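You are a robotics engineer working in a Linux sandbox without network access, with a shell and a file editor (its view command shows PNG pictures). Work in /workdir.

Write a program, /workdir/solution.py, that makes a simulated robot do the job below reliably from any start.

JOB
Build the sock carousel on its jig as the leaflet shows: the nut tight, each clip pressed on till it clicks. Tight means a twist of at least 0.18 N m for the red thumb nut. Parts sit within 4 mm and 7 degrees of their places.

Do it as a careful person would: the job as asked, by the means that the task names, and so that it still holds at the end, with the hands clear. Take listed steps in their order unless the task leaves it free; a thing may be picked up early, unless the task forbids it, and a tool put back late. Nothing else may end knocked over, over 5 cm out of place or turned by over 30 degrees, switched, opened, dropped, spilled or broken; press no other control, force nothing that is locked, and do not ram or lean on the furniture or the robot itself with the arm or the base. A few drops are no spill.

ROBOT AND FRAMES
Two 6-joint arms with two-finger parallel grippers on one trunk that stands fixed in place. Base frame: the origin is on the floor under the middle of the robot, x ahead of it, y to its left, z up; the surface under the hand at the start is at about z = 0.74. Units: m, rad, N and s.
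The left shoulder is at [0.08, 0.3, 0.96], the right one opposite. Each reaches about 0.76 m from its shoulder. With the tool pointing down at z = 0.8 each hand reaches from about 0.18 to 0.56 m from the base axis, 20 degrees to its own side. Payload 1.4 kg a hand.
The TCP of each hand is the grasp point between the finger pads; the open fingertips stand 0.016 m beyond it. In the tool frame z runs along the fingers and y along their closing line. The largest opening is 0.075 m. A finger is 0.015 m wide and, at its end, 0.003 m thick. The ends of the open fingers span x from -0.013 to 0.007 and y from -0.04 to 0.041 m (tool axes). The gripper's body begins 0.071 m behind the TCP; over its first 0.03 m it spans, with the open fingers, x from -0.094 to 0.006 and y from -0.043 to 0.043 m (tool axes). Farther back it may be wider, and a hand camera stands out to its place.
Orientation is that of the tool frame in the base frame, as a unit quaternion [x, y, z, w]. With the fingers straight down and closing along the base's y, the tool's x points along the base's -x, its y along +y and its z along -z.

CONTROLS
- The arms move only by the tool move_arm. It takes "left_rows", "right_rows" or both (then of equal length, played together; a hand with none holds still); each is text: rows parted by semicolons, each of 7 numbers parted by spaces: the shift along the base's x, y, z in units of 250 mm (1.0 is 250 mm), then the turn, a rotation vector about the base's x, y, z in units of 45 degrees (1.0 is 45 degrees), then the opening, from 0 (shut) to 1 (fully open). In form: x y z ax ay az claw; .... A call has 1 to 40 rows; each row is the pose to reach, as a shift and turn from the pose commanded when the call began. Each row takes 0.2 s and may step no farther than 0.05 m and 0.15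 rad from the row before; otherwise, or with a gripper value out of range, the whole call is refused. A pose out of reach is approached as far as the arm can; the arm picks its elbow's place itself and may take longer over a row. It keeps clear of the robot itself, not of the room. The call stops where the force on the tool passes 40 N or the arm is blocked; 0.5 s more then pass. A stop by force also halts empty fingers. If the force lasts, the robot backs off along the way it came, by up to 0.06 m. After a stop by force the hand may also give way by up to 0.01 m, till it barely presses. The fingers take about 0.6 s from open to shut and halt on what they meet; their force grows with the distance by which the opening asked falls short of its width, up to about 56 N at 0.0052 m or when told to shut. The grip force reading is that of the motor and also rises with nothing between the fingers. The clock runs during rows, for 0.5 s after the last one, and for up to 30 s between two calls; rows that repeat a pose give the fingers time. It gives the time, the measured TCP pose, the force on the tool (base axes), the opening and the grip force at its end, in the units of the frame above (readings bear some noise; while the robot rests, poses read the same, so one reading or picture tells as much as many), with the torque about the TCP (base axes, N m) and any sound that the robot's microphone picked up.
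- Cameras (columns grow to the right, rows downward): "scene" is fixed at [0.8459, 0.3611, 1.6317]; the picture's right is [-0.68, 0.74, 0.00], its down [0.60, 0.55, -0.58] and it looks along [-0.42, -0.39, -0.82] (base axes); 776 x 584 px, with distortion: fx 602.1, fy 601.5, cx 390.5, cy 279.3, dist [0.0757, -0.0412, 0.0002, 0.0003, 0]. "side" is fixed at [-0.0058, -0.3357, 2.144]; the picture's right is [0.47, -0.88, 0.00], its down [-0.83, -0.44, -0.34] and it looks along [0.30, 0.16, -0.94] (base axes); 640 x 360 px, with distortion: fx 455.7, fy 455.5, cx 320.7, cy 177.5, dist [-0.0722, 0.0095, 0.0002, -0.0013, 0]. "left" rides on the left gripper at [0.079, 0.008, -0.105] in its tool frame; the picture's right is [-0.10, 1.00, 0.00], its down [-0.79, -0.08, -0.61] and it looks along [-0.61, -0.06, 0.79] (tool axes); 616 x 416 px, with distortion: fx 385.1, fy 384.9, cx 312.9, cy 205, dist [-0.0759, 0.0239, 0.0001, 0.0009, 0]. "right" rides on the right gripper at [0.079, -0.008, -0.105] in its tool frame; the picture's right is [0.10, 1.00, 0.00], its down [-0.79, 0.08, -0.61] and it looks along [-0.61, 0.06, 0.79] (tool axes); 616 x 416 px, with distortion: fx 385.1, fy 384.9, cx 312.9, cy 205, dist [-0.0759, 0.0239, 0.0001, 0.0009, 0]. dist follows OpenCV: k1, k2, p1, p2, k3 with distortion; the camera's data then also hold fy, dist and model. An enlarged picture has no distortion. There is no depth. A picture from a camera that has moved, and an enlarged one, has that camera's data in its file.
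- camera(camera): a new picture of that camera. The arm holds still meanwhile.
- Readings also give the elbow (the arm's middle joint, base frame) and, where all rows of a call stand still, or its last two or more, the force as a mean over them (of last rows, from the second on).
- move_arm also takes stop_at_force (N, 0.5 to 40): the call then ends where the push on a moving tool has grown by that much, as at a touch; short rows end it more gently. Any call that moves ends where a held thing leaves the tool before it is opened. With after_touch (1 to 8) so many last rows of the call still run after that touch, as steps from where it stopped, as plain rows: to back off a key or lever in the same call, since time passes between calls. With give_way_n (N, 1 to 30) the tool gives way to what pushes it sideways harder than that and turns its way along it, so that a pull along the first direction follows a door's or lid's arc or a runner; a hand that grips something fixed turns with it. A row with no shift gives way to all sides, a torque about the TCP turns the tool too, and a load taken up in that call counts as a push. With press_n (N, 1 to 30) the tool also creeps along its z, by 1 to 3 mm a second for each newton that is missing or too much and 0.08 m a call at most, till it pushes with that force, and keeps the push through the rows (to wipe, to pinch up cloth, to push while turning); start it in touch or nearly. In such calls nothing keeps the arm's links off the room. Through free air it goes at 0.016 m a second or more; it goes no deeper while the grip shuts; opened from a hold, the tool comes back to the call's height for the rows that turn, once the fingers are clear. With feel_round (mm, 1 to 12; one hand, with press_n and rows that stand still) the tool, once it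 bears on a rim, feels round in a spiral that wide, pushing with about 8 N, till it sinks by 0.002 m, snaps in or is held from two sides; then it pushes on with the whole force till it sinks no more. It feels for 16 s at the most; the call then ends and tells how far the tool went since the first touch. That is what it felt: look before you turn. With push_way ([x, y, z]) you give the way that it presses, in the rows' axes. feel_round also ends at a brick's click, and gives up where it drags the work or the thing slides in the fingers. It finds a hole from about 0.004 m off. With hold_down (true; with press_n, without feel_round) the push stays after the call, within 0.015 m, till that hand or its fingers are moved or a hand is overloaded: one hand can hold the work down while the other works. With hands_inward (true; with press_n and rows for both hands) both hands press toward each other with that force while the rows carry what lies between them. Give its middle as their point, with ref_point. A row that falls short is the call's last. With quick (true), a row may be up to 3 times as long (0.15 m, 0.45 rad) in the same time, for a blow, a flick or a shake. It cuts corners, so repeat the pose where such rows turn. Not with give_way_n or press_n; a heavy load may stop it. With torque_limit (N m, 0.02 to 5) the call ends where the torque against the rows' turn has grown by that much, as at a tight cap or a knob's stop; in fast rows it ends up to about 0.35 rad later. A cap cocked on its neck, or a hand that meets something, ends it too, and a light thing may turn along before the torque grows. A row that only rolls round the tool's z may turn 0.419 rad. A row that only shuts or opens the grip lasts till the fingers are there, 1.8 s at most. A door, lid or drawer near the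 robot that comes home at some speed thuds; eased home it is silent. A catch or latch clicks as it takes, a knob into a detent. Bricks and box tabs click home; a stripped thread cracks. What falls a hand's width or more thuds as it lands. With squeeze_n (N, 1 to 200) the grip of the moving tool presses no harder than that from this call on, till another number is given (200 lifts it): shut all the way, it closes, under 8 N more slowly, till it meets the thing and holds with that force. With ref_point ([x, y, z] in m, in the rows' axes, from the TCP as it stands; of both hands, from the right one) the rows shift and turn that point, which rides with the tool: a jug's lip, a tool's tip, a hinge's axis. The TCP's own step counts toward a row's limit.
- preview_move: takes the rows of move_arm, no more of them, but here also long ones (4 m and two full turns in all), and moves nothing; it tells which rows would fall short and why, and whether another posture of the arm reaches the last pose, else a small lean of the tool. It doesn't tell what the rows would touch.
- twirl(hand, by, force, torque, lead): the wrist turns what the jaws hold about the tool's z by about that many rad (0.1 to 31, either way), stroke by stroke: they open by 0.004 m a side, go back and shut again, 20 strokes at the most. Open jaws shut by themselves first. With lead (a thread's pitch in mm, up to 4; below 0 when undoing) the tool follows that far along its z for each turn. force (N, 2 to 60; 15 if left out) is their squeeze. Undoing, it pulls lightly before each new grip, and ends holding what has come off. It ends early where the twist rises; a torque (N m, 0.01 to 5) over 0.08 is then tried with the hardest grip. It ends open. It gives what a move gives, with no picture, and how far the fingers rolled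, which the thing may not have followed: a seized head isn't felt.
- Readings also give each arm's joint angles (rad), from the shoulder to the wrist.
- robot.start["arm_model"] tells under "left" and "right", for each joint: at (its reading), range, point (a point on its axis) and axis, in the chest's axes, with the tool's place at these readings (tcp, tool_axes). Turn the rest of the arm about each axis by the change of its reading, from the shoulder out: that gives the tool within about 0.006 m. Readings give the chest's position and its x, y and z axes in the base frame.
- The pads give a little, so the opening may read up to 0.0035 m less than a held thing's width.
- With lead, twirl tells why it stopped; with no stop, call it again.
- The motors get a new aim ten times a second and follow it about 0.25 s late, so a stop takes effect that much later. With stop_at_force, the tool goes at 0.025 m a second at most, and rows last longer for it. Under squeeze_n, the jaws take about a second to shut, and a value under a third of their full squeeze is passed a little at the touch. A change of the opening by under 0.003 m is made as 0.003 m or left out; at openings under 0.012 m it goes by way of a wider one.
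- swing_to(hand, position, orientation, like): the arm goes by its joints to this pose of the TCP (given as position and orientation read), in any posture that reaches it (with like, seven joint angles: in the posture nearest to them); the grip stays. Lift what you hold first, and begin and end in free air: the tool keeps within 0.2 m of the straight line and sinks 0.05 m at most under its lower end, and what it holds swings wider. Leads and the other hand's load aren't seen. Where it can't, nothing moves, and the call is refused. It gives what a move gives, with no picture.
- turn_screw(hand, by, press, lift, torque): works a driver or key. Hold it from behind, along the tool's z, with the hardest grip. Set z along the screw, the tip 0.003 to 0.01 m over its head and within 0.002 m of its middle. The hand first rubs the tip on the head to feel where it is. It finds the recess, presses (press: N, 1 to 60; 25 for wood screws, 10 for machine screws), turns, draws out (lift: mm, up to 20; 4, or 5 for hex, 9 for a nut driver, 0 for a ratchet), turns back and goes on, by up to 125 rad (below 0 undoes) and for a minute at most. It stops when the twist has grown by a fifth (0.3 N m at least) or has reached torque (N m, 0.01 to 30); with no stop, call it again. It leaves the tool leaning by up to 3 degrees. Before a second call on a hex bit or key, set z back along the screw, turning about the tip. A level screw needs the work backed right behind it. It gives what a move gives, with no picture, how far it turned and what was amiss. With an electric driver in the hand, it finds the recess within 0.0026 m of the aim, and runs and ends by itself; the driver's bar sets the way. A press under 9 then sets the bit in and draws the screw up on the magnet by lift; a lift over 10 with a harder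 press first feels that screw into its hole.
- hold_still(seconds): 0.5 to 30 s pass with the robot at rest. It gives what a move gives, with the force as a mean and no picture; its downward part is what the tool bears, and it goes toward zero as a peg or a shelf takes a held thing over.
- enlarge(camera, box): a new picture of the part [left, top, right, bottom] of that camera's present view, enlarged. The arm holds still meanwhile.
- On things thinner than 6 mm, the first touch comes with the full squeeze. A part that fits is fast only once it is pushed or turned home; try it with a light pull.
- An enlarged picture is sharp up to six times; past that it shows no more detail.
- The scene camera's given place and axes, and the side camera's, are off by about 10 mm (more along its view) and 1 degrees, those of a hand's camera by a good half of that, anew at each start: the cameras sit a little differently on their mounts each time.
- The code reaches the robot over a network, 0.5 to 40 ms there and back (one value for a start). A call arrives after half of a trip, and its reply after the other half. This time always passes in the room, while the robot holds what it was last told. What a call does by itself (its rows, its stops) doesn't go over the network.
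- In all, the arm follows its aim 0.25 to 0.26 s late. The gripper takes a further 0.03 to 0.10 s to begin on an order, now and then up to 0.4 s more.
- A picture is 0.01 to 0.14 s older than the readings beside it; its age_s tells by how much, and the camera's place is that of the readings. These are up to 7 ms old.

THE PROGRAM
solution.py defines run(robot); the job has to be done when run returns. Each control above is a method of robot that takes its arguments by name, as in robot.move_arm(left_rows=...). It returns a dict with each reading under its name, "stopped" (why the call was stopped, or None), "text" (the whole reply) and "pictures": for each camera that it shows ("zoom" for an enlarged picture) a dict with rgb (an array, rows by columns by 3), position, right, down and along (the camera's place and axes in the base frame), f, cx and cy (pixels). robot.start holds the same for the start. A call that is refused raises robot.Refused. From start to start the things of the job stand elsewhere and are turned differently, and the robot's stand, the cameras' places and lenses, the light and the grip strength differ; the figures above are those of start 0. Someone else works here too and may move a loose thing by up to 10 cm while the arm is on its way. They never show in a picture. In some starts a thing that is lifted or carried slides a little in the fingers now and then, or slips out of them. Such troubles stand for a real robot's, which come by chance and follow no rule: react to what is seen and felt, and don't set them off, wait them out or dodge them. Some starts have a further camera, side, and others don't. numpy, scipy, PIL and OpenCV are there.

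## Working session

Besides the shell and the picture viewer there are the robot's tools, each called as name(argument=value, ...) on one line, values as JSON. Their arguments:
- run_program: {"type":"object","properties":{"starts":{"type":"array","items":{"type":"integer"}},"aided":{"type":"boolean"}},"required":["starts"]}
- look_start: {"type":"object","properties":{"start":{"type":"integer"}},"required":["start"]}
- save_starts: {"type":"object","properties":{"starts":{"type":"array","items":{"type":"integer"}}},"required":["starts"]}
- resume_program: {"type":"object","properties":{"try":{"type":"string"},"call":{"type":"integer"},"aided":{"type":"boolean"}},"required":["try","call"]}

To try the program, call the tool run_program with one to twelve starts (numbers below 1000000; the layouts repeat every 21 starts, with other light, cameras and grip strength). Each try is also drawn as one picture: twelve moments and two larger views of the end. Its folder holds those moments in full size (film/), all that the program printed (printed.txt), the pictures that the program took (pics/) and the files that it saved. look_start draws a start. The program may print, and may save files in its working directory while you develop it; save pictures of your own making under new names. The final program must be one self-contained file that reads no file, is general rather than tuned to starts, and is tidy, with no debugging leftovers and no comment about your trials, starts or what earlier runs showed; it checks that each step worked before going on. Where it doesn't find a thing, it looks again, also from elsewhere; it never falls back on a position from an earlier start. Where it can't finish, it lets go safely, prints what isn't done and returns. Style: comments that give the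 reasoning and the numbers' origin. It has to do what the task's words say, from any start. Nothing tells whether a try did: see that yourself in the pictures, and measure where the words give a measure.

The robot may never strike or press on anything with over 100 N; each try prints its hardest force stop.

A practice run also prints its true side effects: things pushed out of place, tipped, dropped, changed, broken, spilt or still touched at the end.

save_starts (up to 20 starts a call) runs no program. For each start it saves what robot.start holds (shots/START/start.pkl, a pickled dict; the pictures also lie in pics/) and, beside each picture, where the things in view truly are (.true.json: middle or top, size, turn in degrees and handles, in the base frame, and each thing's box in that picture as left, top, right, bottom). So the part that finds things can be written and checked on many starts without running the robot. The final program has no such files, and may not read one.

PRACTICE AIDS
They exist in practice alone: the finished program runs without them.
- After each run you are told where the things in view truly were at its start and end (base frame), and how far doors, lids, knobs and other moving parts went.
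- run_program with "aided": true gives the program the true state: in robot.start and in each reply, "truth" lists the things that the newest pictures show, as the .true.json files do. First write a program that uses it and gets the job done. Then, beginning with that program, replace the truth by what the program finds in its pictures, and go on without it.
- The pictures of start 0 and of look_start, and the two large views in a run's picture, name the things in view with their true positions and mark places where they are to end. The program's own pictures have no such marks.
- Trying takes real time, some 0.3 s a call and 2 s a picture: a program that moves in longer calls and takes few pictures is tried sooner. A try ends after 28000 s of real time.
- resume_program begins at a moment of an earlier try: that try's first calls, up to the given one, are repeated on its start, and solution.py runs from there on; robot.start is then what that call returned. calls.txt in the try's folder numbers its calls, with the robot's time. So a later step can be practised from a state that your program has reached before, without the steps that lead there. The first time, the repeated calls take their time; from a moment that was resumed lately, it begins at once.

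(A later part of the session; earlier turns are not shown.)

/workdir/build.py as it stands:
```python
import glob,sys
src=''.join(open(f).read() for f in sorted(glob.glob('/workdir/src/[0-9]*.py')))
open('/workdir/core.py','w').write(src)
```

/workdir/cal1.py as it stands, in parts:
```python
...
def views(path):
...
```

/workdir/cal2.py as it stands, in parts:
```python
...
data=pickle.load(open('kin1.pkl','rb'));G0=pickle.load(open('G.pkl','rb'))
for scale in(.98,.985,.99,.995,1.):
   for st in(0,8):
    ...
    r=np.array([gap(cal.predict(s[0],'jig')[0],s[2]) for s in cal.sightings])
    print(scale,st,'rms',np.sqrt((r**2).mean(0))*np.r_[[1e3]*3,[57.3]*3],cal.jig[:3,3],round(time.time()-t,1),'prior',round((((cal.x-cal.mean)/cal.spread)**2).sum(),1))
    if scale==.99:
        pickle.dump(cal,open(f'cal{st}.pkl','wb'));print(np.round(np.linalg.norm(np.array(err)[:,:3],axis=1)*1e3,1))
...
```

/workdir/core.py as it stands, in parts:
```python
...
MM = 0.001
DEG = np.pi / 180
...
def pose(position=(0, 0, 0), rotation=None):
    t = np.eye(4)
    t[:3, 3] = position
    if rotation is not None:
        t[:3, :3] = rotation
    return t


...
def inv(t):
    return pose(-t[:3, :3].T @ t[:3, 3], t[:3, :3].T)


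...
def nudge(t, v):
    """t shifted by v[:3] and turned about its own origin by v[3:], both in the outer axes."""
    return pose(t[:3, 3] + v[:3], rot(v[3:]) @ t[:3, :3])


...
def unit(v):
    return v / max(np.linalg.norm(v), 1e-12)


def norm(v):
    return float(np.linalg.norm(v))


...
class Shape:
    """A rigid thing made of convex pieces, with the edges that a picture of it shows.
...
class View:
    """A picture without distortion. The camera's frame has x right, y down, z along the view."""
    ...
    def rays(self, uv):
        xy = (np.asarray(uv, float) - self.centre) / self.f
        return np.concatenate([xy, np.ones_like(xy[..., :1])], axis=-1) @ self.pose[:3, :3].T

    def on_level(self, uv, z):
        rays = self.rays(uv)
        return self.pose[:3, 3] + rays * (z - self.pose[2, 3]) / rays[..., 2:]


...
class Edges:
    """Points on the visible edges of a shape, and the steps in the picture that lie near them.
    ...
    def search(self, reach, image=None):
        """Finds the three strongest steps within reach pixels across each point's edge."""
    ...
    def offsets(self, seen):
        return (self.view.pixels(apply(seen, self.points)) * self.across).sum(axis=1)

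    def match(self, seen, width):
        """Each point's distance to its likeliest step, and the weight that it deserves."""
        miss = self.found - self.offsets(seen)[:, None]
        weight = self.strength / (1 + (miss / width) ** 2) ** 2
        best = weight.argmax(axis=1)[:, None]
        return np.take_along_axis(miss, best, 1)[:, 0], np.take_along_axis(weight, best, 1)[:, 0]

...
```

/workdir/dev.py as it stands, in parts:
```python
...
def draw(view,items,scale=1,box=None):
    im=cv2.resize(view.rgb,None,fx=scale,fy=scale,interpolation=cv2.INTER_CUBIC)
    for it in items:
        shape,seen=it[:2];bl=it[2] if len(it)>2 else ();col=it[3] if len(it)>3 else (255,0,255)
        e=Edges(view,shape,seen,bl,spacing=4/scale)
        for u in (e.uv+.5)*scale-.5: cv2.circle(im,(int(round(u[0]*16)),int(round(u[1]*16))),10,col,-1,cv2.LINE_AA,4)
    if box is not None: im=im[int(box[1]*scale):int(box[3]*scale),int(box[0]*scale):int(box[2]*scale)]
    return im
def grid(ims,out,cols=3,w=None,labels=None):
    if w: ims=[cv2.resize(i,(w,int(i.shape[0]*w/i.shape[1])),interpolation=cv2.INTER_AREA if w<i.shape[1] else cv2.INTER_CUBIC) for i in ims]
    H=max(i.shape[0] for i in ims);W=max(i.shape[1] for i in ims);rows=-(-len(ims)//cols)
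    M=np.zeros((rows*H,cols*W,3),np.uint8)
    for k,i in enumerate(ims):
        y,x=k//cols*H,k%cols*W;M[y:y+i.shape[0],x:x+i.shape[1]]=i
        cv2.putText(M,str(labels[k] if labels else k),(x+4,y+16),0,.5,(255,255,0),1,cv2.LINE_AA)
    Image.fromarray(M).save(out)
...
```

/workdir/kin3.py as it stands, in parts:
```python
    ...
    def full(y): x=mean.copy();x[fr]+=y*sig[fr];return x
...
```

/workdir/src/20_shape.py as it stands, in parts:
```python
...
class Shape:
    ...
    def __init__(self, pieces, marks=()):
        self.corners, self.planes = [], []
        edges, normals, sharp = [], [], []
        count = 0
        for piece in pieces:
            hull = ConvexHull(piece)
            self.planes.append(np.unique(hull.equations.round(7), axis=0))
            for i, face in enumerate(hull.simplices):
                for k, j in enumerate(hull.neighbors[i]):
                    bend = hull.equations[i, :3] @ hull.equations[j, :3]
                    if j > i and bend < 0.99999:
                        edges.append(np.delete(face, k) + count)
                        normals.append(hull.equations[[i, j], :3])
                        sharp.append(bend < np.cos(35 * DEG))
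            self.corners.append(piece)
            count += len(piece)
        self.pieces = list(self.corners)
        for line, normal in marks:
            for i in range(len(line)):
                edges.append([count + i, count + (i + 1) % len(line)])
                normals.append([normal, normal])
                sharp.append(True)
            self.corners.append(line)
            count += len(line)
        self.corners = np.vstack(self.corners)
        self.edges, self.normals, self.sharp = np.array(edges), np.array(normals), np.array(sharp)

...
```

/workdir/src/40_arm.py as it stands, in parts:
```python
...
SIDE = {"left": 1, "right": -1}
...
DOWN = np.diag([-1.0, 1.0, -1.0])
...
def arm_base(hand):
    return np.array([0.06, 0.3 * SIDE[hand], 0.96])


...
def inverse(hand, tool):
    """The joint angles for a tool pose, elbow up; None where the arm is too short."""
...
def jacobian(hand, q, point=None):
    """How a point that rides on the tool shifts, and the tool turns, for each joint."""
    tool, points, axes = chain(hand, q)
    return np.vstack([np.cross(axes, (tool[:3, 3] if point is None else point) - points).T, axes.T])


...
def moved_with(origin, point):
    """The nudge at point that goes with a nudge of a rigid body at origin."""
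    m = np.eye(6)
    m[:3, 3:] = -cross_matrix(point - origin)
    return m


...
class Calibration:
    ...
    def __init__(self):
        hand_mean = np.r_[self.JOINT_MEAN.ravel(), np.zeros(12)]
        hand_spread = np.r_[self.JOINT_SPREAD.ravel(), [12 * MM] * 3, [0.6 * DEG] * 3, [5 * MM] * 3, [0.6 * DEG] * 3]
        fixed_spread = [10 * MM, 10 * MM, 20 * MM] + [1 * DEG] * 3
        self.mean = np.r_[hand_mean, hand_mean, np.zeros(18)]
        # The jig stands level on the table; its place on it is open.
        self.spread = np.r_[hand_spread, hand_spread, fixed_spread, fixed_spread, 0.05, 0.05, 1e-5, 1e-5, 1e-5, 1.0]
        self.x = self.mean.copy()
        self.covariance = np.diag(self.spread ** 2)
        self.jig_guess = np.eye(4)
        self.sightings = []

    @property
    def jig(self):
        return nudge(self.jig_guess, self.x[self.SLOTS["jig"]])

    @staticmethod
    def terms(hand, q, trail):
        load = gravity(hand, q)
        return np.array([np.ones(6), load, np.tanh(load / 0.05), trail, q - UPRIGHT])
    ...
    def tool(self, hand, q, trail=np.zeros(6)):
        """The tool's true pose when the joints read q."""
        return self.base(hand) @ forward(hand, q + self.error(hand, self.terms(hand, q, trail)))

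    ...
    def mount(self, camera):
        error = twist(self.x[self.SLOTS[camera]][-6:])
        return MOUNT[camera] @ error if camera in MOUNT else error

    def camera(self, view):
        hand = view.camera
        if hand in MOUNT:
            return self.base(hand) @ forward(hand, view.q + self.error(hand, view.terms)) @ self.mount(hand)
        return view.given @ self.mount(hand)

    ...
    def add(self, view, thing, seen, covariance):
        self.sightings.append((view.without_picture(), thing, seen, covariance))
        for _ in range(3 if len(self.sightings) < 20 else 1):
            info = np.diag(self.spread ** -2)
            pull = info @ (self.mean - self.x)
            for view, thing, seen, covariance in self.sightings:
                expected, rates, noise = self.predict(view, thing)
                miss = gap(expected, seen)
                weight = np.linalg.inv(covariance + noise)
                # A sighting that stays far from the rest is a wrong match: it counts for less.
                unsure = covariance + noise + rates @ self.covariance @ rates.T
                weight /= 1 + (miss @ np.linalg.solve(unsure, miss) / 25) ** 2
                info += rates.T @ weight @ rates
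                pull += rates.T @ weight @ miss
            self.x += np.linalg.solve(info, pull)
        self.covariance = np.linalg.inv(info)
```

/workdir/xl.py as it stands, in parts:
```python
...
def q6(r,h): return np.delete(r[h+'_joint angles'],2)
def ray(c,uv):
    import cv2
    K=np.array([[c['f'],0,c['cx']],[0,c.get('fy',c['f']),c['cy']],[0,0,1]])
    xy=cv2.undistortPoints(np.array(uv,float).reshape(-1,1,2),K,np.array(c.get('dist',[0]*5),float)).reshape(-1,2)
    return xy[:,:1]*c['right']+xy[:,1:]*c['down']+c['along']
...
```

```bash
cd /workdir; python3 - <<'E'
s=open('src/40_arm.py').read()
s=s.replace('''        hand_mean = np.r_[self.JOINT_MEAN.ravel(), np.zeros(12)]
        hand_spread = np.r_[self.JOINT_SPREAD.ravel(), [12 * MM] * 3, [0.6 * DEG] * 3, [5 * MM] * 3, [0.6 * DEG] * 3]
''','''        hand_mean = np.r_[self.JOINT_MEAN.ravel(), np.zeros(12)]
        hand_spread = np.r_[self.JOINT_SPREAD.ravel(), [20 * MM] * 3, [0.6 * DEG] * 3, [5 * MM] * 3, [0.6 * DEG] * 3]
''')
s=s.replace('''        self.spread = np.r_[hand_spread, hand_spread, fixed_spread, fixed_spread, 0.05, 0.05, 1e-5, 1e-5, 1e-5, 1.0]
        self.x = self.mean.copy()
        self.covariance = np.diag(self.spread ** 2)
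''','''        spread = np.r_[hand_spread, hand_spread, fixed_spread, fixed_spread, 0.05, 0.05, 1e-5, 1e-5, 1e-5, 1.0]
        self.prior = np.diag(spread ** -2)
        # The fingertips lie only some millimetres from their reading, though they lean by
        # degrees: in an ordinary posture, an arm's errors nearly cancel at the TCP.
        for hand, side in SIDE.items():
            usual = pose((0.4, 0.25 * side, 0.85), DOWN)
            rates, first = np.zeros((3, len(spread))), self.SLOTS[hand].start
            rates[:, first:first + 6] = jacobian(hand, inverse(hand, usual))[:3]
            rates[:, first + 30:first + 36] = moved_with(arm_base(hand), usual[:3, 3])[:3]
            self.prior += rates.T @ rates / (4 * MM) ** 2
        self.x = self.mean.copy()
        self.covariance = np.linalg.inv(self.prior)
''')
s=s.replace("info = np.diag(self.spread ** -2)\n","info = self.prior.copy()\n")
open('src/40_arm.py','w').write(s)
s=open('cal2.py').read()
s=s.replace("round((((cal.x-cal.mean)/cal.spread)**2).sum(),1)","round((cal.x-cal.mean)@cal.prior@(cal.x-cal.mean),1)").replace("in(.98,.985,.99,.995,1.)","in(.98,.986,.99)").replace("scale==.99","scale==.986")
open('cal2.py','w').write(s)
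E
python3 build.py; OMP_NUM_THREADS=1 python3 cal2.py | cut -c1-330
cat > fing.py <<'E'
from cal1 import *
cal=pickle.load(open('cal0.pkl','rb'));V=views('runs/005_start0/log.pkl')
for v in V: v.pose=cal.camera(v)
ZS=['z0','z1','z2','z3','z4','z5']
def finger(g):
    secs=[]
    for i in range(6):
        z=g['z%d'%i];xf=g['xf']+g['lean']*(16-z)/80;xb=g['b%d'%i];y0=g['y0']+g['yl']*(16-z)/80
        secs.append([(xf,y0,z),(xf,g['t%d'%i],z),(xb,y0,z),(xb,g['u%d'%i],z)])
    return [np.array(a+b,float) for a,b in zip(secs,secs[1:])]
def pair(g,w): return [np.c_[p[:,0],s*(p[:,1]+w/2),p[:,2]]*MM for s in(1,-1) for p in finger(g)]
g=dict(xf=7,lean=0,y0=0,yl=0,z0=16,z1=7,z2=-10,z3=-28,z4=-46,z5=-56,b0=-3,b1=-11,b2=-24,b3=-41,b4=-70,b5=-94,t0=2.5,t1=5,t2=9,t3=15,t4=21,t5=24,u0=2.5,u1=4,u2=6,u3=10,u4=18,u5=22)
if __name__=='__main__':
  ims=[]
  for v in V:
    if v.tag=='grip':
        T=cal.tool('right',xl.q6(v.read,'right'));ims.append(draw(v,[(Shape(pair(g,22.5)),inv(v.pose)@T)]))
  for v in [v for v in V if v.tag in('own','ownz')][2:4]+[v for v in V if v.tag in('own','ownz')][10:12]:
    ims.append(draw(v,[(Shape(pair(g,v.read[v.camera+'_grip_width']*1e3)),inv(cal.mount(v.camera)))]))
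  grid(ims,'v/a.png',4,500)
E
OMP_NUM_THREADS=1 python3 fing.py
```

```text
0.98 0 rms [0.4044 0.3715 0.4063 0.1236 0.1425 0.1038] [ 0.4643 -0.1002  0.82  ] 0.9 prior 14.9
0.98 8 rms [0.5199 0.3957 0.4914 0.1261 0.1227 0.123 ] [ 0.4152 -0.1506  0.82  ] 0.9 prior 22.5
0.986 0 rms [0.3883 0.3669 0.3942 0.1225 0.1357 0.1027] [ 0.4646 -0.1002  0.82  ] 0.9 prior 14.5
[11.5  5.   1.5  0.2  1.3  0.4  1.4  0.9  1.7  0.8  1.8  1.4  0.9  0.5  0.5  0.5  0.5  0.7  1.2  1.2  0.8  0.8  0.3  0.6  0.1  1.  24.6  3.8  1.5  1.6  1.   1.   2.3
  1.6  0.9  0.8  0.7  1.   0.2  0.9  0.7  0.8  1.   0.9  0.2  0.5  1.1  1.1  0.7  0.7  0.7  0.3]
[[0.1, 0.14, 0.07, -4.73, 0.81, 0.9], [0.0, 0.04, -0.03, 0.44, 0.15, 0.0], [0.0, -0.0, 0.0, -0.0, 0.12, 0.0], [-0.11, -0.02, 0.01, -0.0, -0.05, -0.26], [0.02, -0.01, 0.02, 0.04, 0.02, 0.06]] [-20.69     1.1892   5.0005] [ 0.5039 -0.4764 -0.1431] [-0.1592  2.4256  0.4057] [-0.0763 -0.2072 -0.2387] [1.1943 0.7234 0.9479]
  tcp err [-0.7861 -2.6843  1.4544  0.1499 -4.8648  0.6723]
[[-0.12, -0.03, 0.16, -1.15, -1.14, -2.6], [0.0, 0.03, -0.02, 0.22, 0.22, -0.0], [0.0, -0.0, -0.0, 0.03, 0.05, -0.0], [-0.14, -0.02, -0.0, -0.0, -0.09, -0.28], [0.11, 0.08, 0.09, -0.11, -0.04, 0.03]] [-3.1777  0.7133 -0.4143] [-0.4201 -0.6222 -0.1691] [ 3.7163  3.4066 -5.9683] [-0.0643 -0.0859 -0.3125] [1.2479 0.5673 0.6773]
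  tcp err [ 0.9637  0.4118 -0.1193  0.8318 -1.0092  2.3474]
0.986 8 rms [0.5169 0.3937 0.5141 0.1233 0.1189 0.1245] [ 0.4157 -0.1507  0.82  ] 0.8 prior 21.2
[ 3.   2.2  2.1  1.7  0.7  1.3  0.3  0.2  1.   0.5  0.5  0.2  1.4  1.3  0.5  0.9  0.5  1.2  0.3  1.2  1.   1.2  0.8  0.9  0.9  0.6 22.7  4.6  1.   1.   2.9  3.3  1.8
  1.3  1.4  1.1  0.6  2.3  1.   0.2  0.4  1.5  0.8  1.4  0.7  0.8  1.9  0.8  1.   0.8  0.2  1.8]
[[0.13, 0.16, -0.21, -4.51, -1.05, -5.83], [0.0, 0.04, -0.09, 0.29, 0.3, 0.0], [0.0, 0.0, -0.0, -0.0, 0.13, 0.0], [-0.15, -0.05, -0.02, -0.01, -0.08, -0.24], [0.07, 0.08, -0.01, -0.06, -0.06, 0.11]] [-20.1218   1.8316   2.5469] [ 0.3527 -0.4456 -0.1898] [ 0.6748 -5.6438  4.5855] [0.2759 0.2179 0.6   ] [1.2277 0.7203 0.86  ]
  tcp err [ 0.2266 -3.4761  0.8608 -1.5793 -4.6261 -6.2046]
[[-0.0, 0.16, -0.15, -0.33, 1.15, 0.32], [0.0, 0.04, -0.02, 0.3, 0.33, 0.0], [0.0, -0.0, -0.0, -0.05, 0.17, 0.0], [-0.16, -0.03, -0.02, -0.05, -0.11, -0.3], [-0.14, 0.04, 0.13, -0.11, -0.03, 0.04]] [-2.2359  3.0902  0.1412] [ 0.071  -0.5092 -0.0068] [ 4.97   -5.1166 -2.0373] [-0.0745  0.1316  0.0691] [1.2851 0.4571 0.5554]
  tcp err [ 1.1457  0.3515  0.7233 -1.0429 -0.7942 -0.38  ]
0.99 0 rms [0.3918 0.3695 0.4001 0.1224 0.132  0.1028] [ 0.4649 -0.1002  0.82  ] 0.8 prior 17.3
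0.99 8 rms [0.5234 0.3971 0.5375 0.1218 0.1174 0.126 ] [ 0.416  -0.1508  0.82  ] 0.8 prior 23.6
{'pin_r': np.float64(21.29), 'pin_rad': np.float64(3.06), 'pin_h': np.float64(9.12), 'pin_c': np.float64(-0.02), 'apex': np.float64(14.21), 'wx': np.float64(30.21), 'wy': np.float64(10.57), 'wh': np.float64(5.68), 'plate': np.float64(30.35), 'plate_t': np.float64(7.62), 'stud': np.float64(3.96), 'stud_h': np.float64(35.8), 'stud
```

View /workdir/v/a.png

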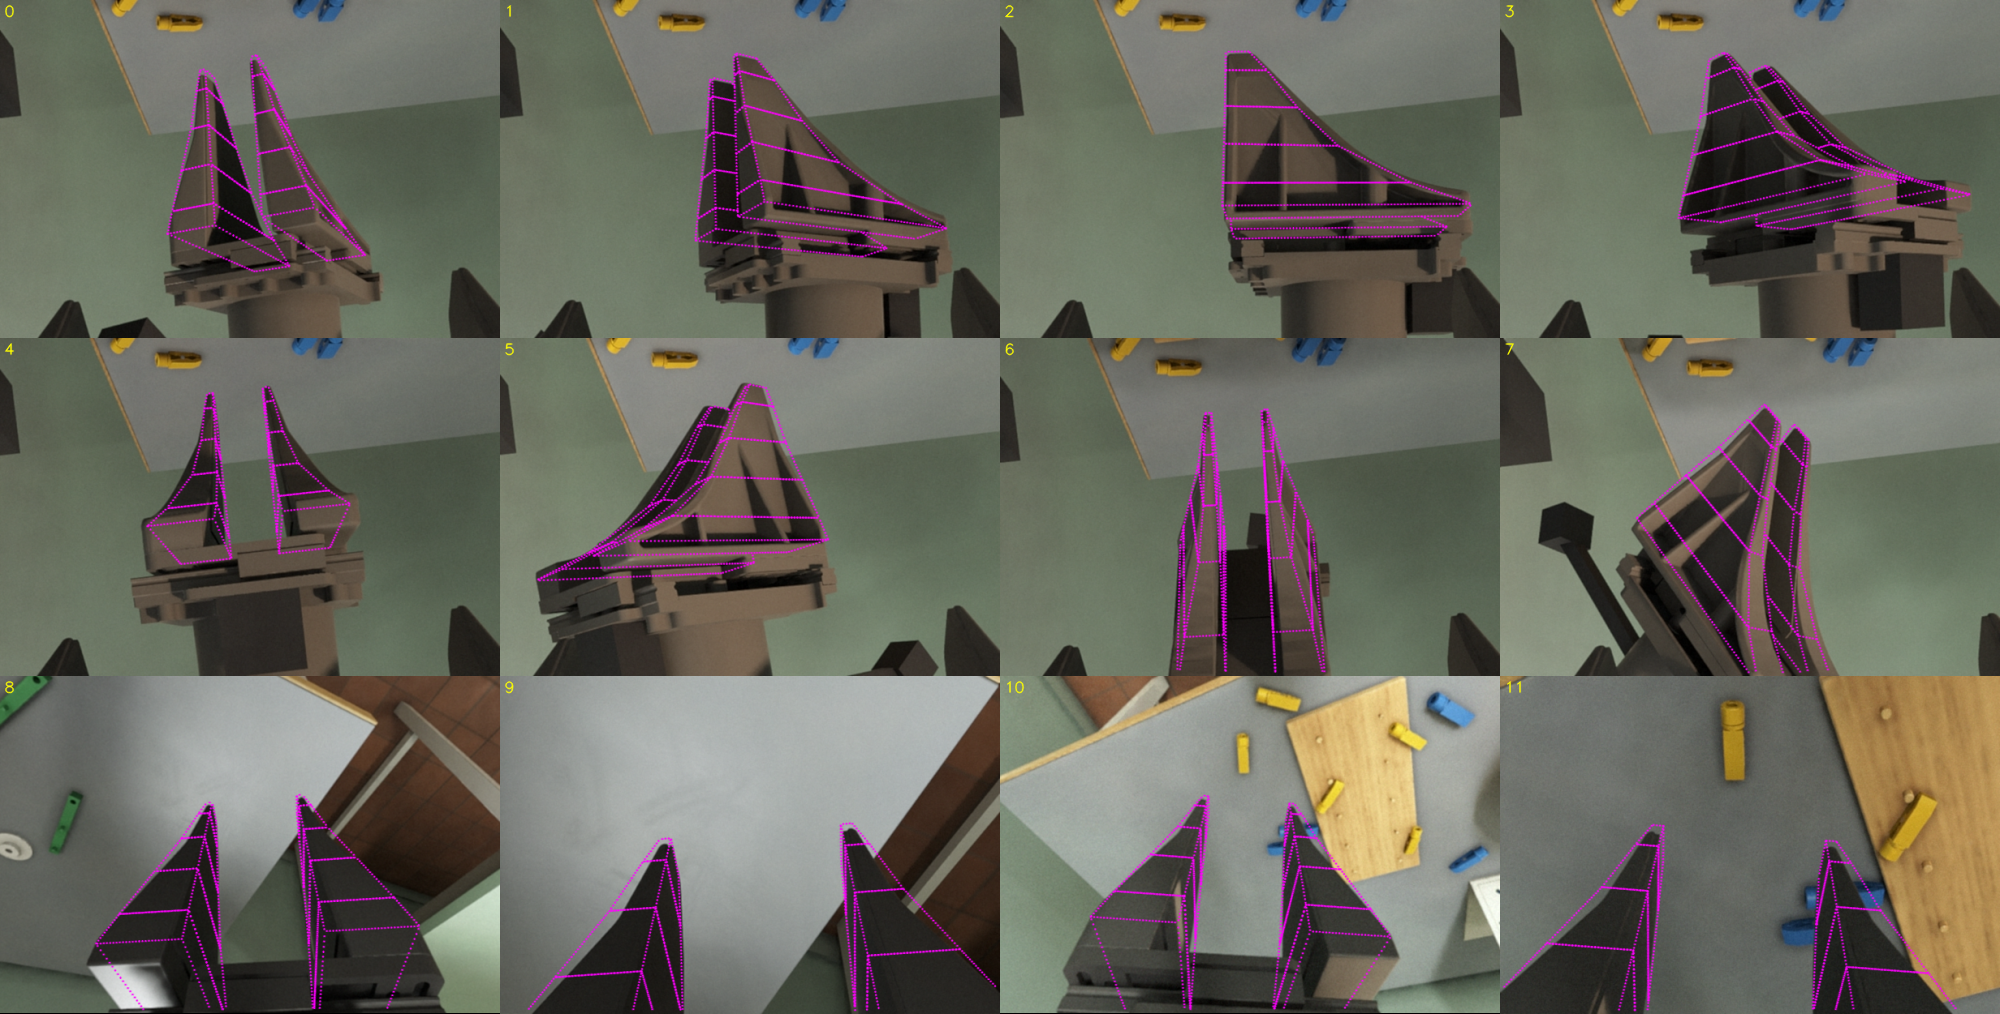

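```bash
cd /workdir; python3 - <<'E'
s=open('src/20_shape.py').read()
s=s.replace('''        for piece in pieces:
            hull = ConvexHull(piece)
''','''        for piece in pieces:
            hull = ConvexHull(piece)
            # Where two pieces share their corners they meet in a seam, which doesn't show.
            shared = [np.isclose(piece[:, None], other).all(axis=2).any(axis=1) for other in pieces if other is not piece]
''')
s=s.replace('''                    if j > i and bend < 0.99999:
                        edges.append(np.delete(face, k) + count)
''','''                    ends = np.delete(face, k)
                    if j > i and bend < 0.99999 and not any(s[ends].all() for s in shared):
                        edges.append(ends + count)
''')
open('src/20_shape.py','w').write(s)
E
python3 build.py; cat > fing2.py <<'E'
from fing import *
from scipy.optimize import least_squares
keys=[k for k in g if k not in('z5','b5','u5','z4')]
items=[]
for v in V:
    if v.tag=='grip': items.append((v,inv(v.pose)@cal.tool('right',xl.q6(v.read,'right')),22.5,len(items)))
n=len(items)
for v in V:
    if v.tag in('own','ownz') and v.read[v.camera+'_grip_width']>.01: items.append((v,inv(cal.mount(v.camera)),v.read[v.camera+'_grip_width']*1e3,n+(v.camera=='right')))
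D=np.zeros((n+2,6));sig=np.array([[.0012]*3+[.005]*3]*n+[[.0008]*3+[.003]*3]*2);g0=dict(g)
for reach in(12,10,8,6,5,4,4,3,3):
    A=[];r=[];w=[];sc=[]
    for v,S0,wd,k in items:
        sh=Shape(pair(g,wd));S=nudge(S0,D[k]);e=Edges(v,sh,S,(),3.);e.search(reach);m,ww=e.match(S,max(1,reach/3));o=e.offsets(S)
        ww=ww*e.outline*(e.points[:,2]>-.052)
        J=np.zeros((len(e),len(keys)+D.size));J[:,len(keys)+6*k:len(keys)+6*k+6]=np.array([e.offsets(nudge(S,s))-o for s in np.eye(6)*1e-6]).T*1e6
        p0=e.points;c0=sh.corners
        for i,kk in enumerate(keys):
            dd=(np.vstack(pair({**g,kk:g[kk]+.01},wd))-c0)[sh.edges[e.edge]];e.points=p0+dd[:,0]*(1-e.share[:,None])+dd[:,1]*e.share[:,None];J[:,i]=(e.offsets(S)-o)*100
        A.append(J);r.append(m);w.append(ww/4);sc.append(ww.sum()/(e.outline*(e.points[:,2]>-.052)).sum())
    A,r,w=np.vstack(A),np.concatenate(r),np.concatenate(w)
    P=np.r_[np.full(len(keys),3.),sig.ravel()]**-2.;x=np.r_[[g[k]-g0[k] for k in keys],D.ravel()]
    d=np.linalg.solve(A.T@(A*w[:,None])+np.diag(P),A.T@(r*w)-P*x)
    for k,y in zip(keys,d): g[k]+=y
    D+=d[len(keys):].reshape(D.shape)
print(np.round(sc,2),{k:round(float(v),1) for k,v in g.items()});print(D*np.r_[[1e3]*3,[57.3]*3])
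grid([draw(v,[(Shape(pair(g,wd)),nudge(S0,D[k]))]) for v,S0,wd,k in [items[i] for i in(0,2,4,6,10,11,14,17)]],'v/a.png',4,500)
pickle.dump(g,open('fing.pkl','wb'))
E
OMP_NUM_THREADS=1 python3 fing2.py
```

```text
[0.48 0.51 0.5  0.37 0.47 0.38 0.57 0.38 0.52 0.66 0.59 0.78 0.51 0.77 0.67 0.83 0.64 0.84 0.57 0.81] {'xf': 6.2, 'lean': 0.0, 'y0': 0.1, 'yl': 1.6, 'z0': 15.0, 'z1': 2.4, 'z2': -12.0, 'z3': -27.2, 'z4': -46.0, 'z5': -56.0, 'b0': -4.5, 'b1': -17.9, 'b2': -26.7, 'b3': -37.4, 'b4': -70.0, 'b5': -94.0, 't0': 2.8, 't1': 5.0, 't2': 7.6, 't3': 13.9, 't4': 21.8, 't5': 25.5, 'u0': 2.8, 'u1': 4.5, 'u2': 7.7, 'u3': 14.6, 'u4': 18.4, 'u5': 22.0}
[[-0.5218  0.7518 -0.0626  0.0342  0.1599 -0.5007]
 [-0.429   0.2629  0.2616  0.0959  0.1069 -0.146 ]
 [-0.2381  0.1058  0.0247  0.0435 -0.0643 -0.0858]
 [ 0.6153  0.3832  0.8235 -0.083   0.0104 -0.2964]
 [ 0.513  -0.4358 -0.333  -0.1734  0.0605  0.0795]
 [-0.6454 -0.2827  0.0485  0.0208 -0.0929 -0.1695]
 [-0.425  -0.6572 -0.7416  0.0321  0.2164 -0.2779]
 [ 0.4274  0.5771 -0.0741  0.0304  0.1127  0.0531]
 [ 0.3108  0.02    0.7582 -0.1953 -0.1284 -0.008 ]
 [-0.535   0.506  -0.6272 -0.0449  0.3295 -0.275 ]]
```

View /workdir/v/a.png

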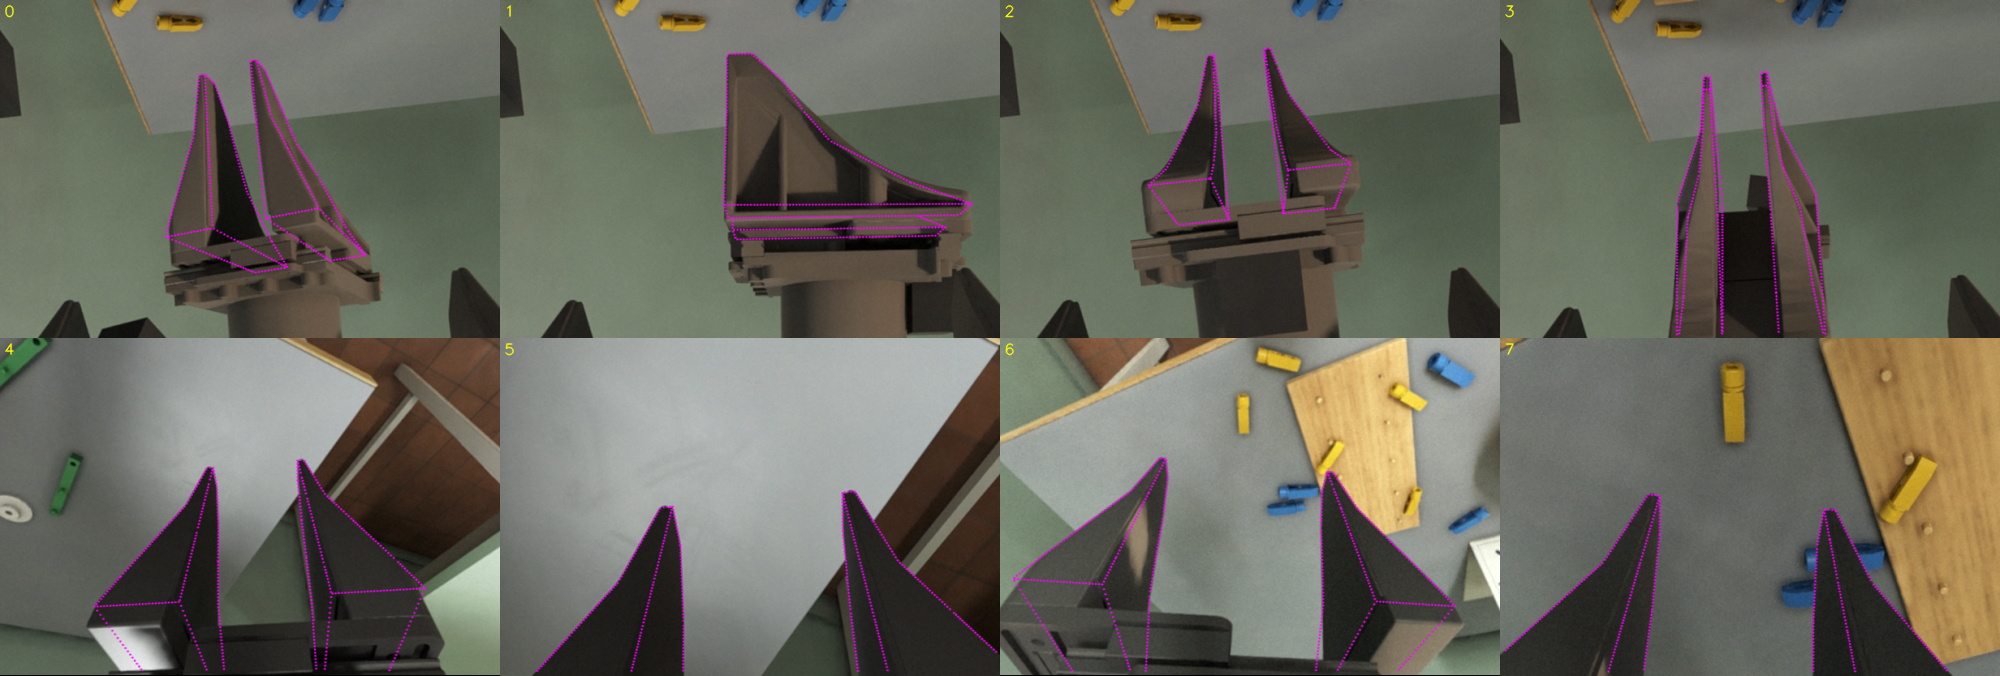

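```bash
cd /workdir; cat > t.py <<'E'
from dev import *
for cam,w in(('scene',400),('side',400)):
    ims=[pickle.load(open(f'shots/{s}/start.pkl','rb'))['pictures'][cam]['rgb'] for s in range(20)]
    grid(ims,f'v/{cam}.png',5,w)
E
python3 t.py
```

```text
(no output)
```

View /workdir/v/scene.png

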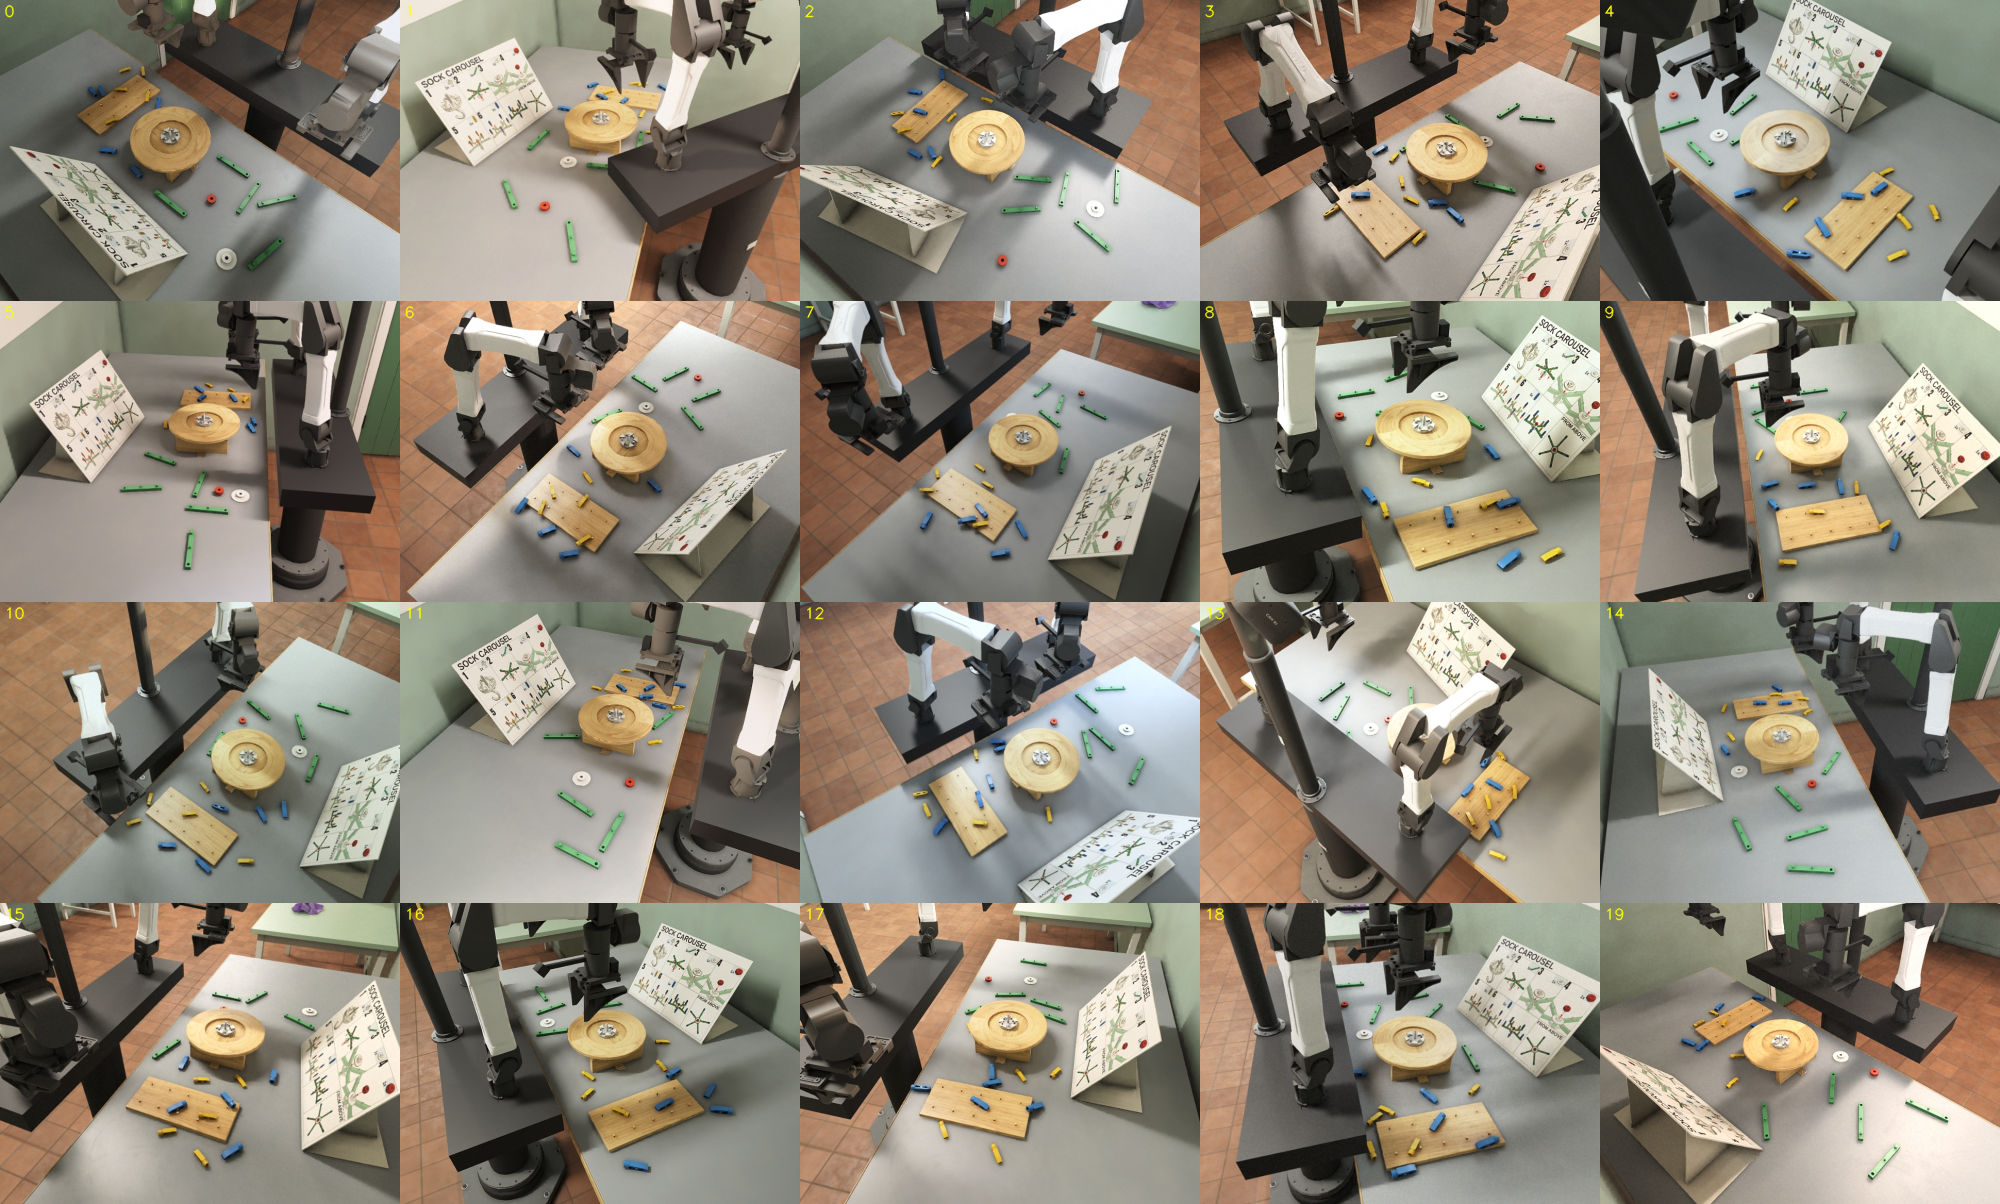

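View /workdir/v/side.png

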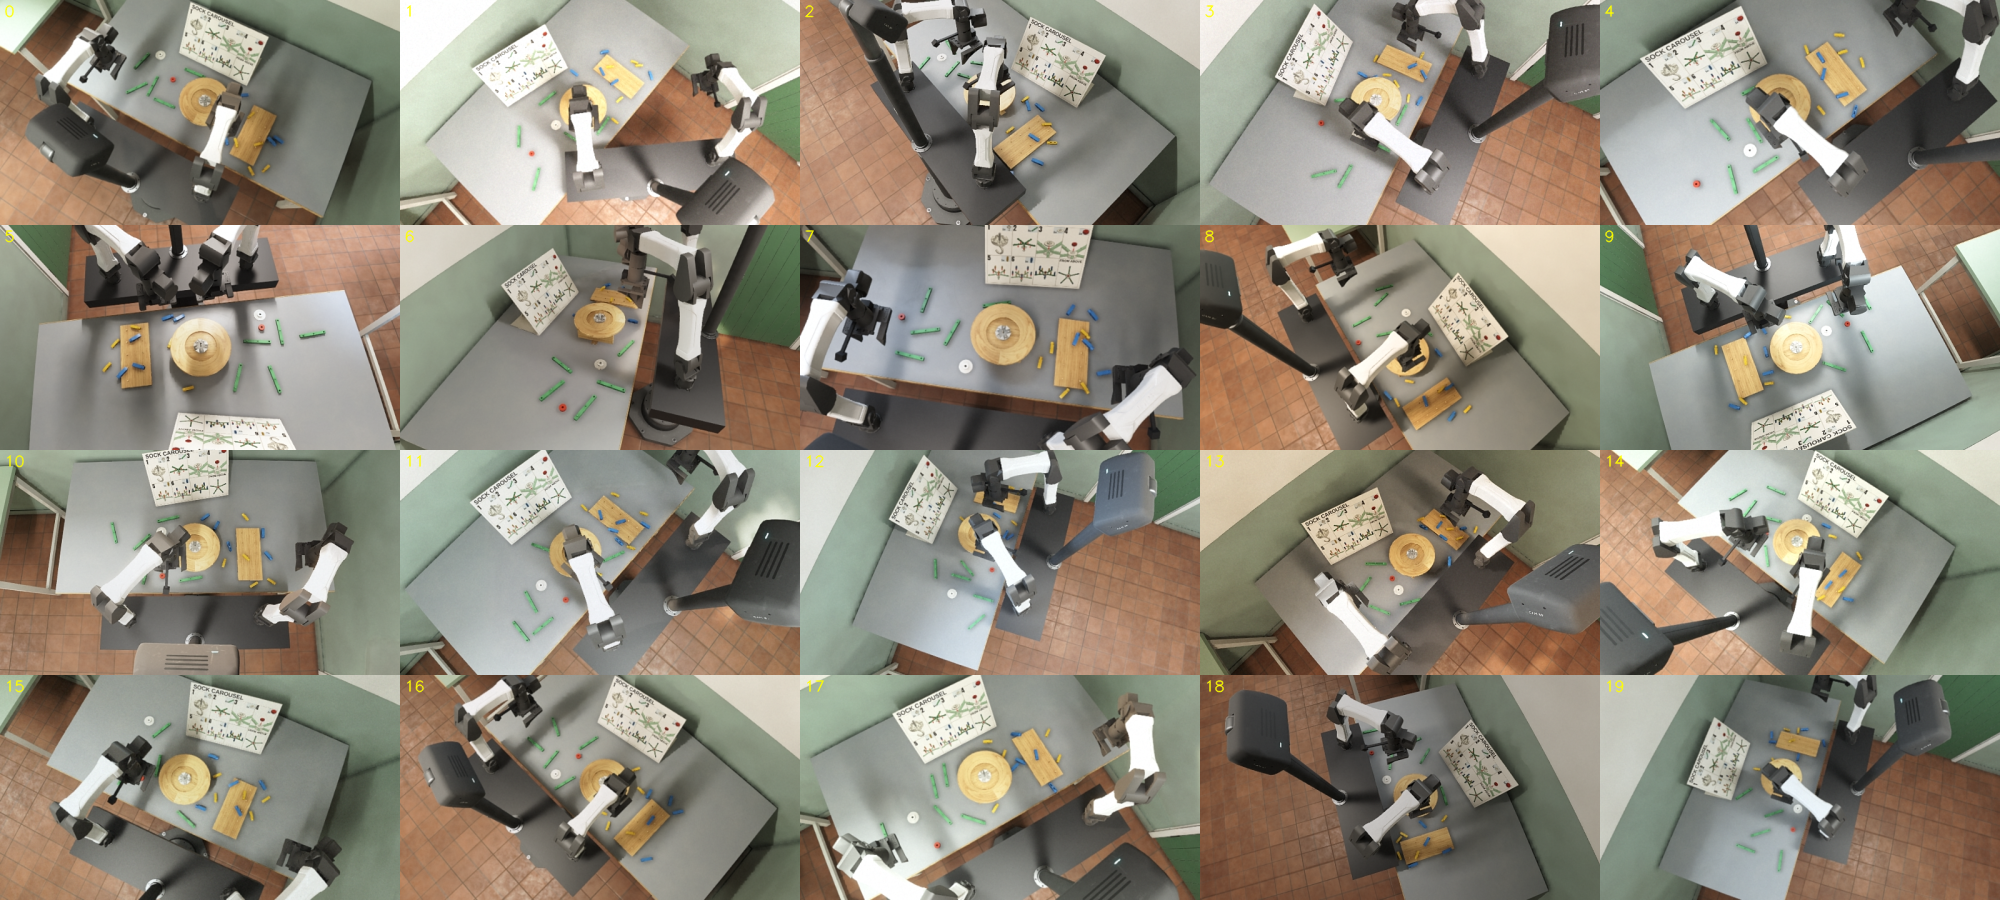

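```bash
cd /workdir; cat > t.py <<'E'
from cal1 import *
cal=pickle.load(open('cal0.pkl','rb'))
st=pickle.load(open('shots/0/start.pkl','rb'))
V=views('runs/004_start0/log.pkl');print([(i,v.tag,v.camera) for i,v in enumerate(V) if v.tag!='cal'])
ims=[]
for v in V:
    if v.tag=='leaf': ims.append(v.rgb)
s=View(st['pictures']['side'],'side');ims.append(cv2.resize(s.rgb[0:200,240:540],None,fx=2,fy=2,interpolation=cv2.INTER_CUBIC))
V5=views('runs/005_start0/log.pkl');ims.append(V5[8].rgb)
grid(ims[-4:],'v/a.png',2)
E
python3 t.py
```

```text
[(0, 'jig', 'scene'), (1, 'jig', 'scene'), (3, 'hub', 'right'), (7, 'hub', 'right'), (11, 'hub', 'right'), (15, 'hub', 'right'), (19, 'hub', 'right'), (23, 'hub', 'right'), (27, 'hub', 'right'), (31, 'hub', 'right'), (35, 'hub', 'right'), (38, 'hub', 'left'), (42, 'hub', 'left'), (46, 'hub', 'left'), (50, 'hub', 'left'), (54, 'hub', 'left'), (58, 'hub', 'left'), (62, 'hub', 'left'), (66, 'hub', 'left'), (70, 'hub', 'left')]
```

View /workdir/v/a.png

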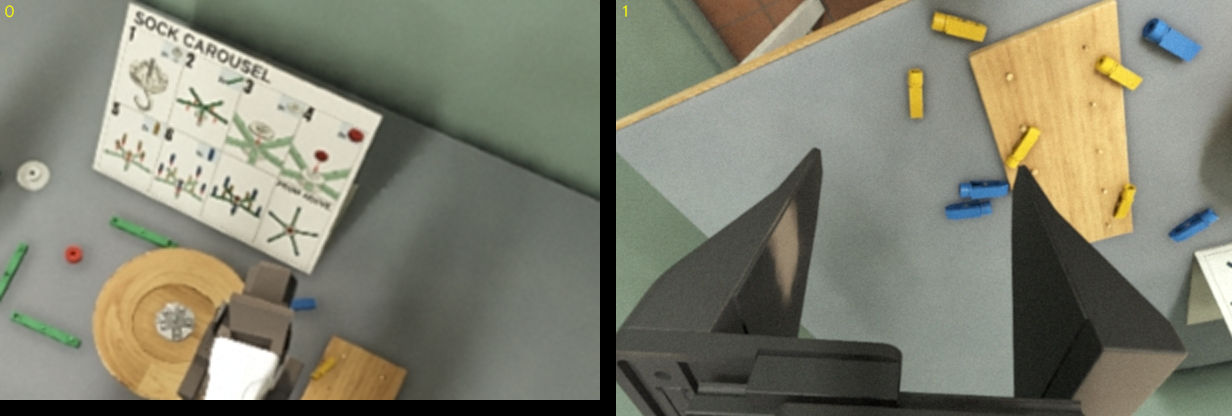

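```bash
cd /workdir; cat > t.py <<'E'
from cal1 import *
cal=pickle.load(open('cal0.pkl','rb'))
st=pickle.load(open('shots/0/start.pkl','rb'))
s=View(st['pictures']['side'],'side');c=View(st['pictures']['scene'],'scene')
def tri(rs):
    A=0;b=0
    for o,r in rs: r=unit(r);N=np.eye(3)-np.outer(r,r);A=A+N;b=b+N@o
    return np.linalg.solve(A,b)
P={}
for k,a,b in(('TL',(130,2),(216,534)),('TR',(382,116),(19,286)),('BL',(94,168),(360,492))):
    P[k]=tri([(s.pose[:3,3],s.rays(np.array(a)/2+[240,0])),(c.pose[:3,3],xl.ray(st['pictures']['scene'],b)[0])]);print(k,P[k])
print(norm(P['TL']-P['TR']),norm(P['TL']-P['BL']),s.on_level(np.array([311,273])/2+[240,0],.745),s.on_level(np.array([94,168])/2+[240,0],.745))
V5=views('runs/005_start0/log.pkl');v=V5[8];v.pose=cal.camera(v)
B=v.on_level(np.array([(970,55),(1115,0),(1133,232)])-[616,0],.752);print(B,norm(B[0]-B[1]),norm(B[1]-B[2]))
print(v.on_level(np.array([(1009,78),(1085,48),(1093,105),(1099,152),(1104,191),(1108,225),(1033,174)])-[616,0],.756))
print(cal.jig[:3,3])
print(st['arm_model']['left'].keys() if isinstance(st['arm_model']['left'],dict) else 0,[k for k in st])
for k in range(20):
    r=pickle.load(open(f'shots/{k}/start.pkl','rb'));print(k,r['left_position'],r['right_position'],r['left_joint angles'][0],r['right_joint angles'][0])
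E
python3 t.py
```

```text
TL [0.8468 0.1579 1.0183]
TR [ 0.8357 -0.2562  1.0129]
BL [0.6893 0.1639 0.7542]
0.41427601528797864 0.3076087573636977 [ 0.6863 -0.2526  0.745 ] [0.6911 0.1702 0.745 ]
[[ 0.2977 -0.4568  0.752 ]
 [ 0.2997 -0.3298  0.752 ]
 [ 0.5893 -0.3309  0.752 ]] 0.12696191074744462 0.28965655084831887
[[ 0.3302 -0.4292  0.756 ]
 [ 0.3286 -0.3593  0.756 ]
 [ 0.3875 -0.3591  0.756 ]
 [ 0.4456 -0.3595  0.756 ]
 [ 0.5025 -0.3598  0.756 ]
 [ 0.5602 -0.3606  0.756 ]
 [ 0.4478 -0.4314  0.756 ]]
[ 0.4646 -0.1002  0.82  ]
dict_keys(['at', 'range', 'point', 'axis', 'slides', 'tcp', 'tool_axes']) ['stopped', 'text', 'time', 'left_position', 'left_orientation', 'left_wrist_force', 'left_torque', 'left_grip_width', 'left_gripper_force', 'left_joint angles', 'left_elbow', 'right_position', 'right_orientation', 'right_wrist_force', 'right_torque', 'right_grip_width', 'right_gripper_force', 'right_joint angles', 'right_elbow', 'chest position', 'chest axes', 'pictures', 'arm_model']
0 [0.3031, 0.3002, 1.0218] [0.3025, -0.2528, 1.0218] 0.002 0.161
1 [0.2363, 0.3143, 1.0215] [0.3968, -0.3002, 0.8822] -0.068 -0.002
2 [0.2893, 0.1654, 1.0222] [0.2648, -0.0689, 1.0213] 0.454 0.75
3 [0.3152, 0.2372, 1.0225] [0.397, -0.3, 0.8829] 0.204 0.003
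4 [0.2994, 0.3653, 1.023] [0.3983, -0.3027, 0.8821] -0.222 -0.003
5 [0.2495, 0.1093, 1.0223] [0.2569, -0.094, 1.0217] 0.682 0.71
6 [0.2662, 0.0659, 1.0222] [0.2959, -0.1592, 1.0242] 0.754 0.468
7 [0.3064, 0.2998, 1.0224] [0.2171, -0.5089, 1.0219] 0.005 -0.799
8 [0.3027, 0.3001, 1.0227] [0.3188, -0.2325, 1.0218] 0.003 0.218
9 [0.3193, 0.234, 1.0218] [0.2594, -0.0871, 1.0213] 0.216 0.721
10 [0.257, 0.0935, 1.0222] [0.2573, -0.4664, 1.0187] 0.71 -0.597
11 [0.2971, 0.1521, 1.0222] [0.2753, -0.4459, 1.0224] 0.482 -0.506
12 [0.2603, 0.084, 1.0224] [0.2957, -0.1601, 1.024] 0.726 0.466
13 [0.3069, 0.3003, 1.022] [0.2721, -0.3218, 1.0218] 0.003 -0.086
14 [0.2517, 0.1072, 1.022] [0.2918, -0.1616, 1.022] 0.688 0.461
15 [0.3197, 0.2345, 1.022] [0.282, -0.4329, 1.017] 0.215 -0.456
16 [0.3068, 0.2988, 1.0221] [0.282, -0.2763, 1.022] 0.003 0.086
17 [0.2707, 0.4491, 1.0205] [0.2498, -0.4727, 1.0197] -0.524 -0.628
18 [0.2591, 0.0886, 1.0222] [0.2799, -0.1812, 1.0214] 0.719 0.421
19 [0.2843, 0.1762, 1.0219] [0.2735, -0.4485, 1.0204] 0.435 -0.517
```

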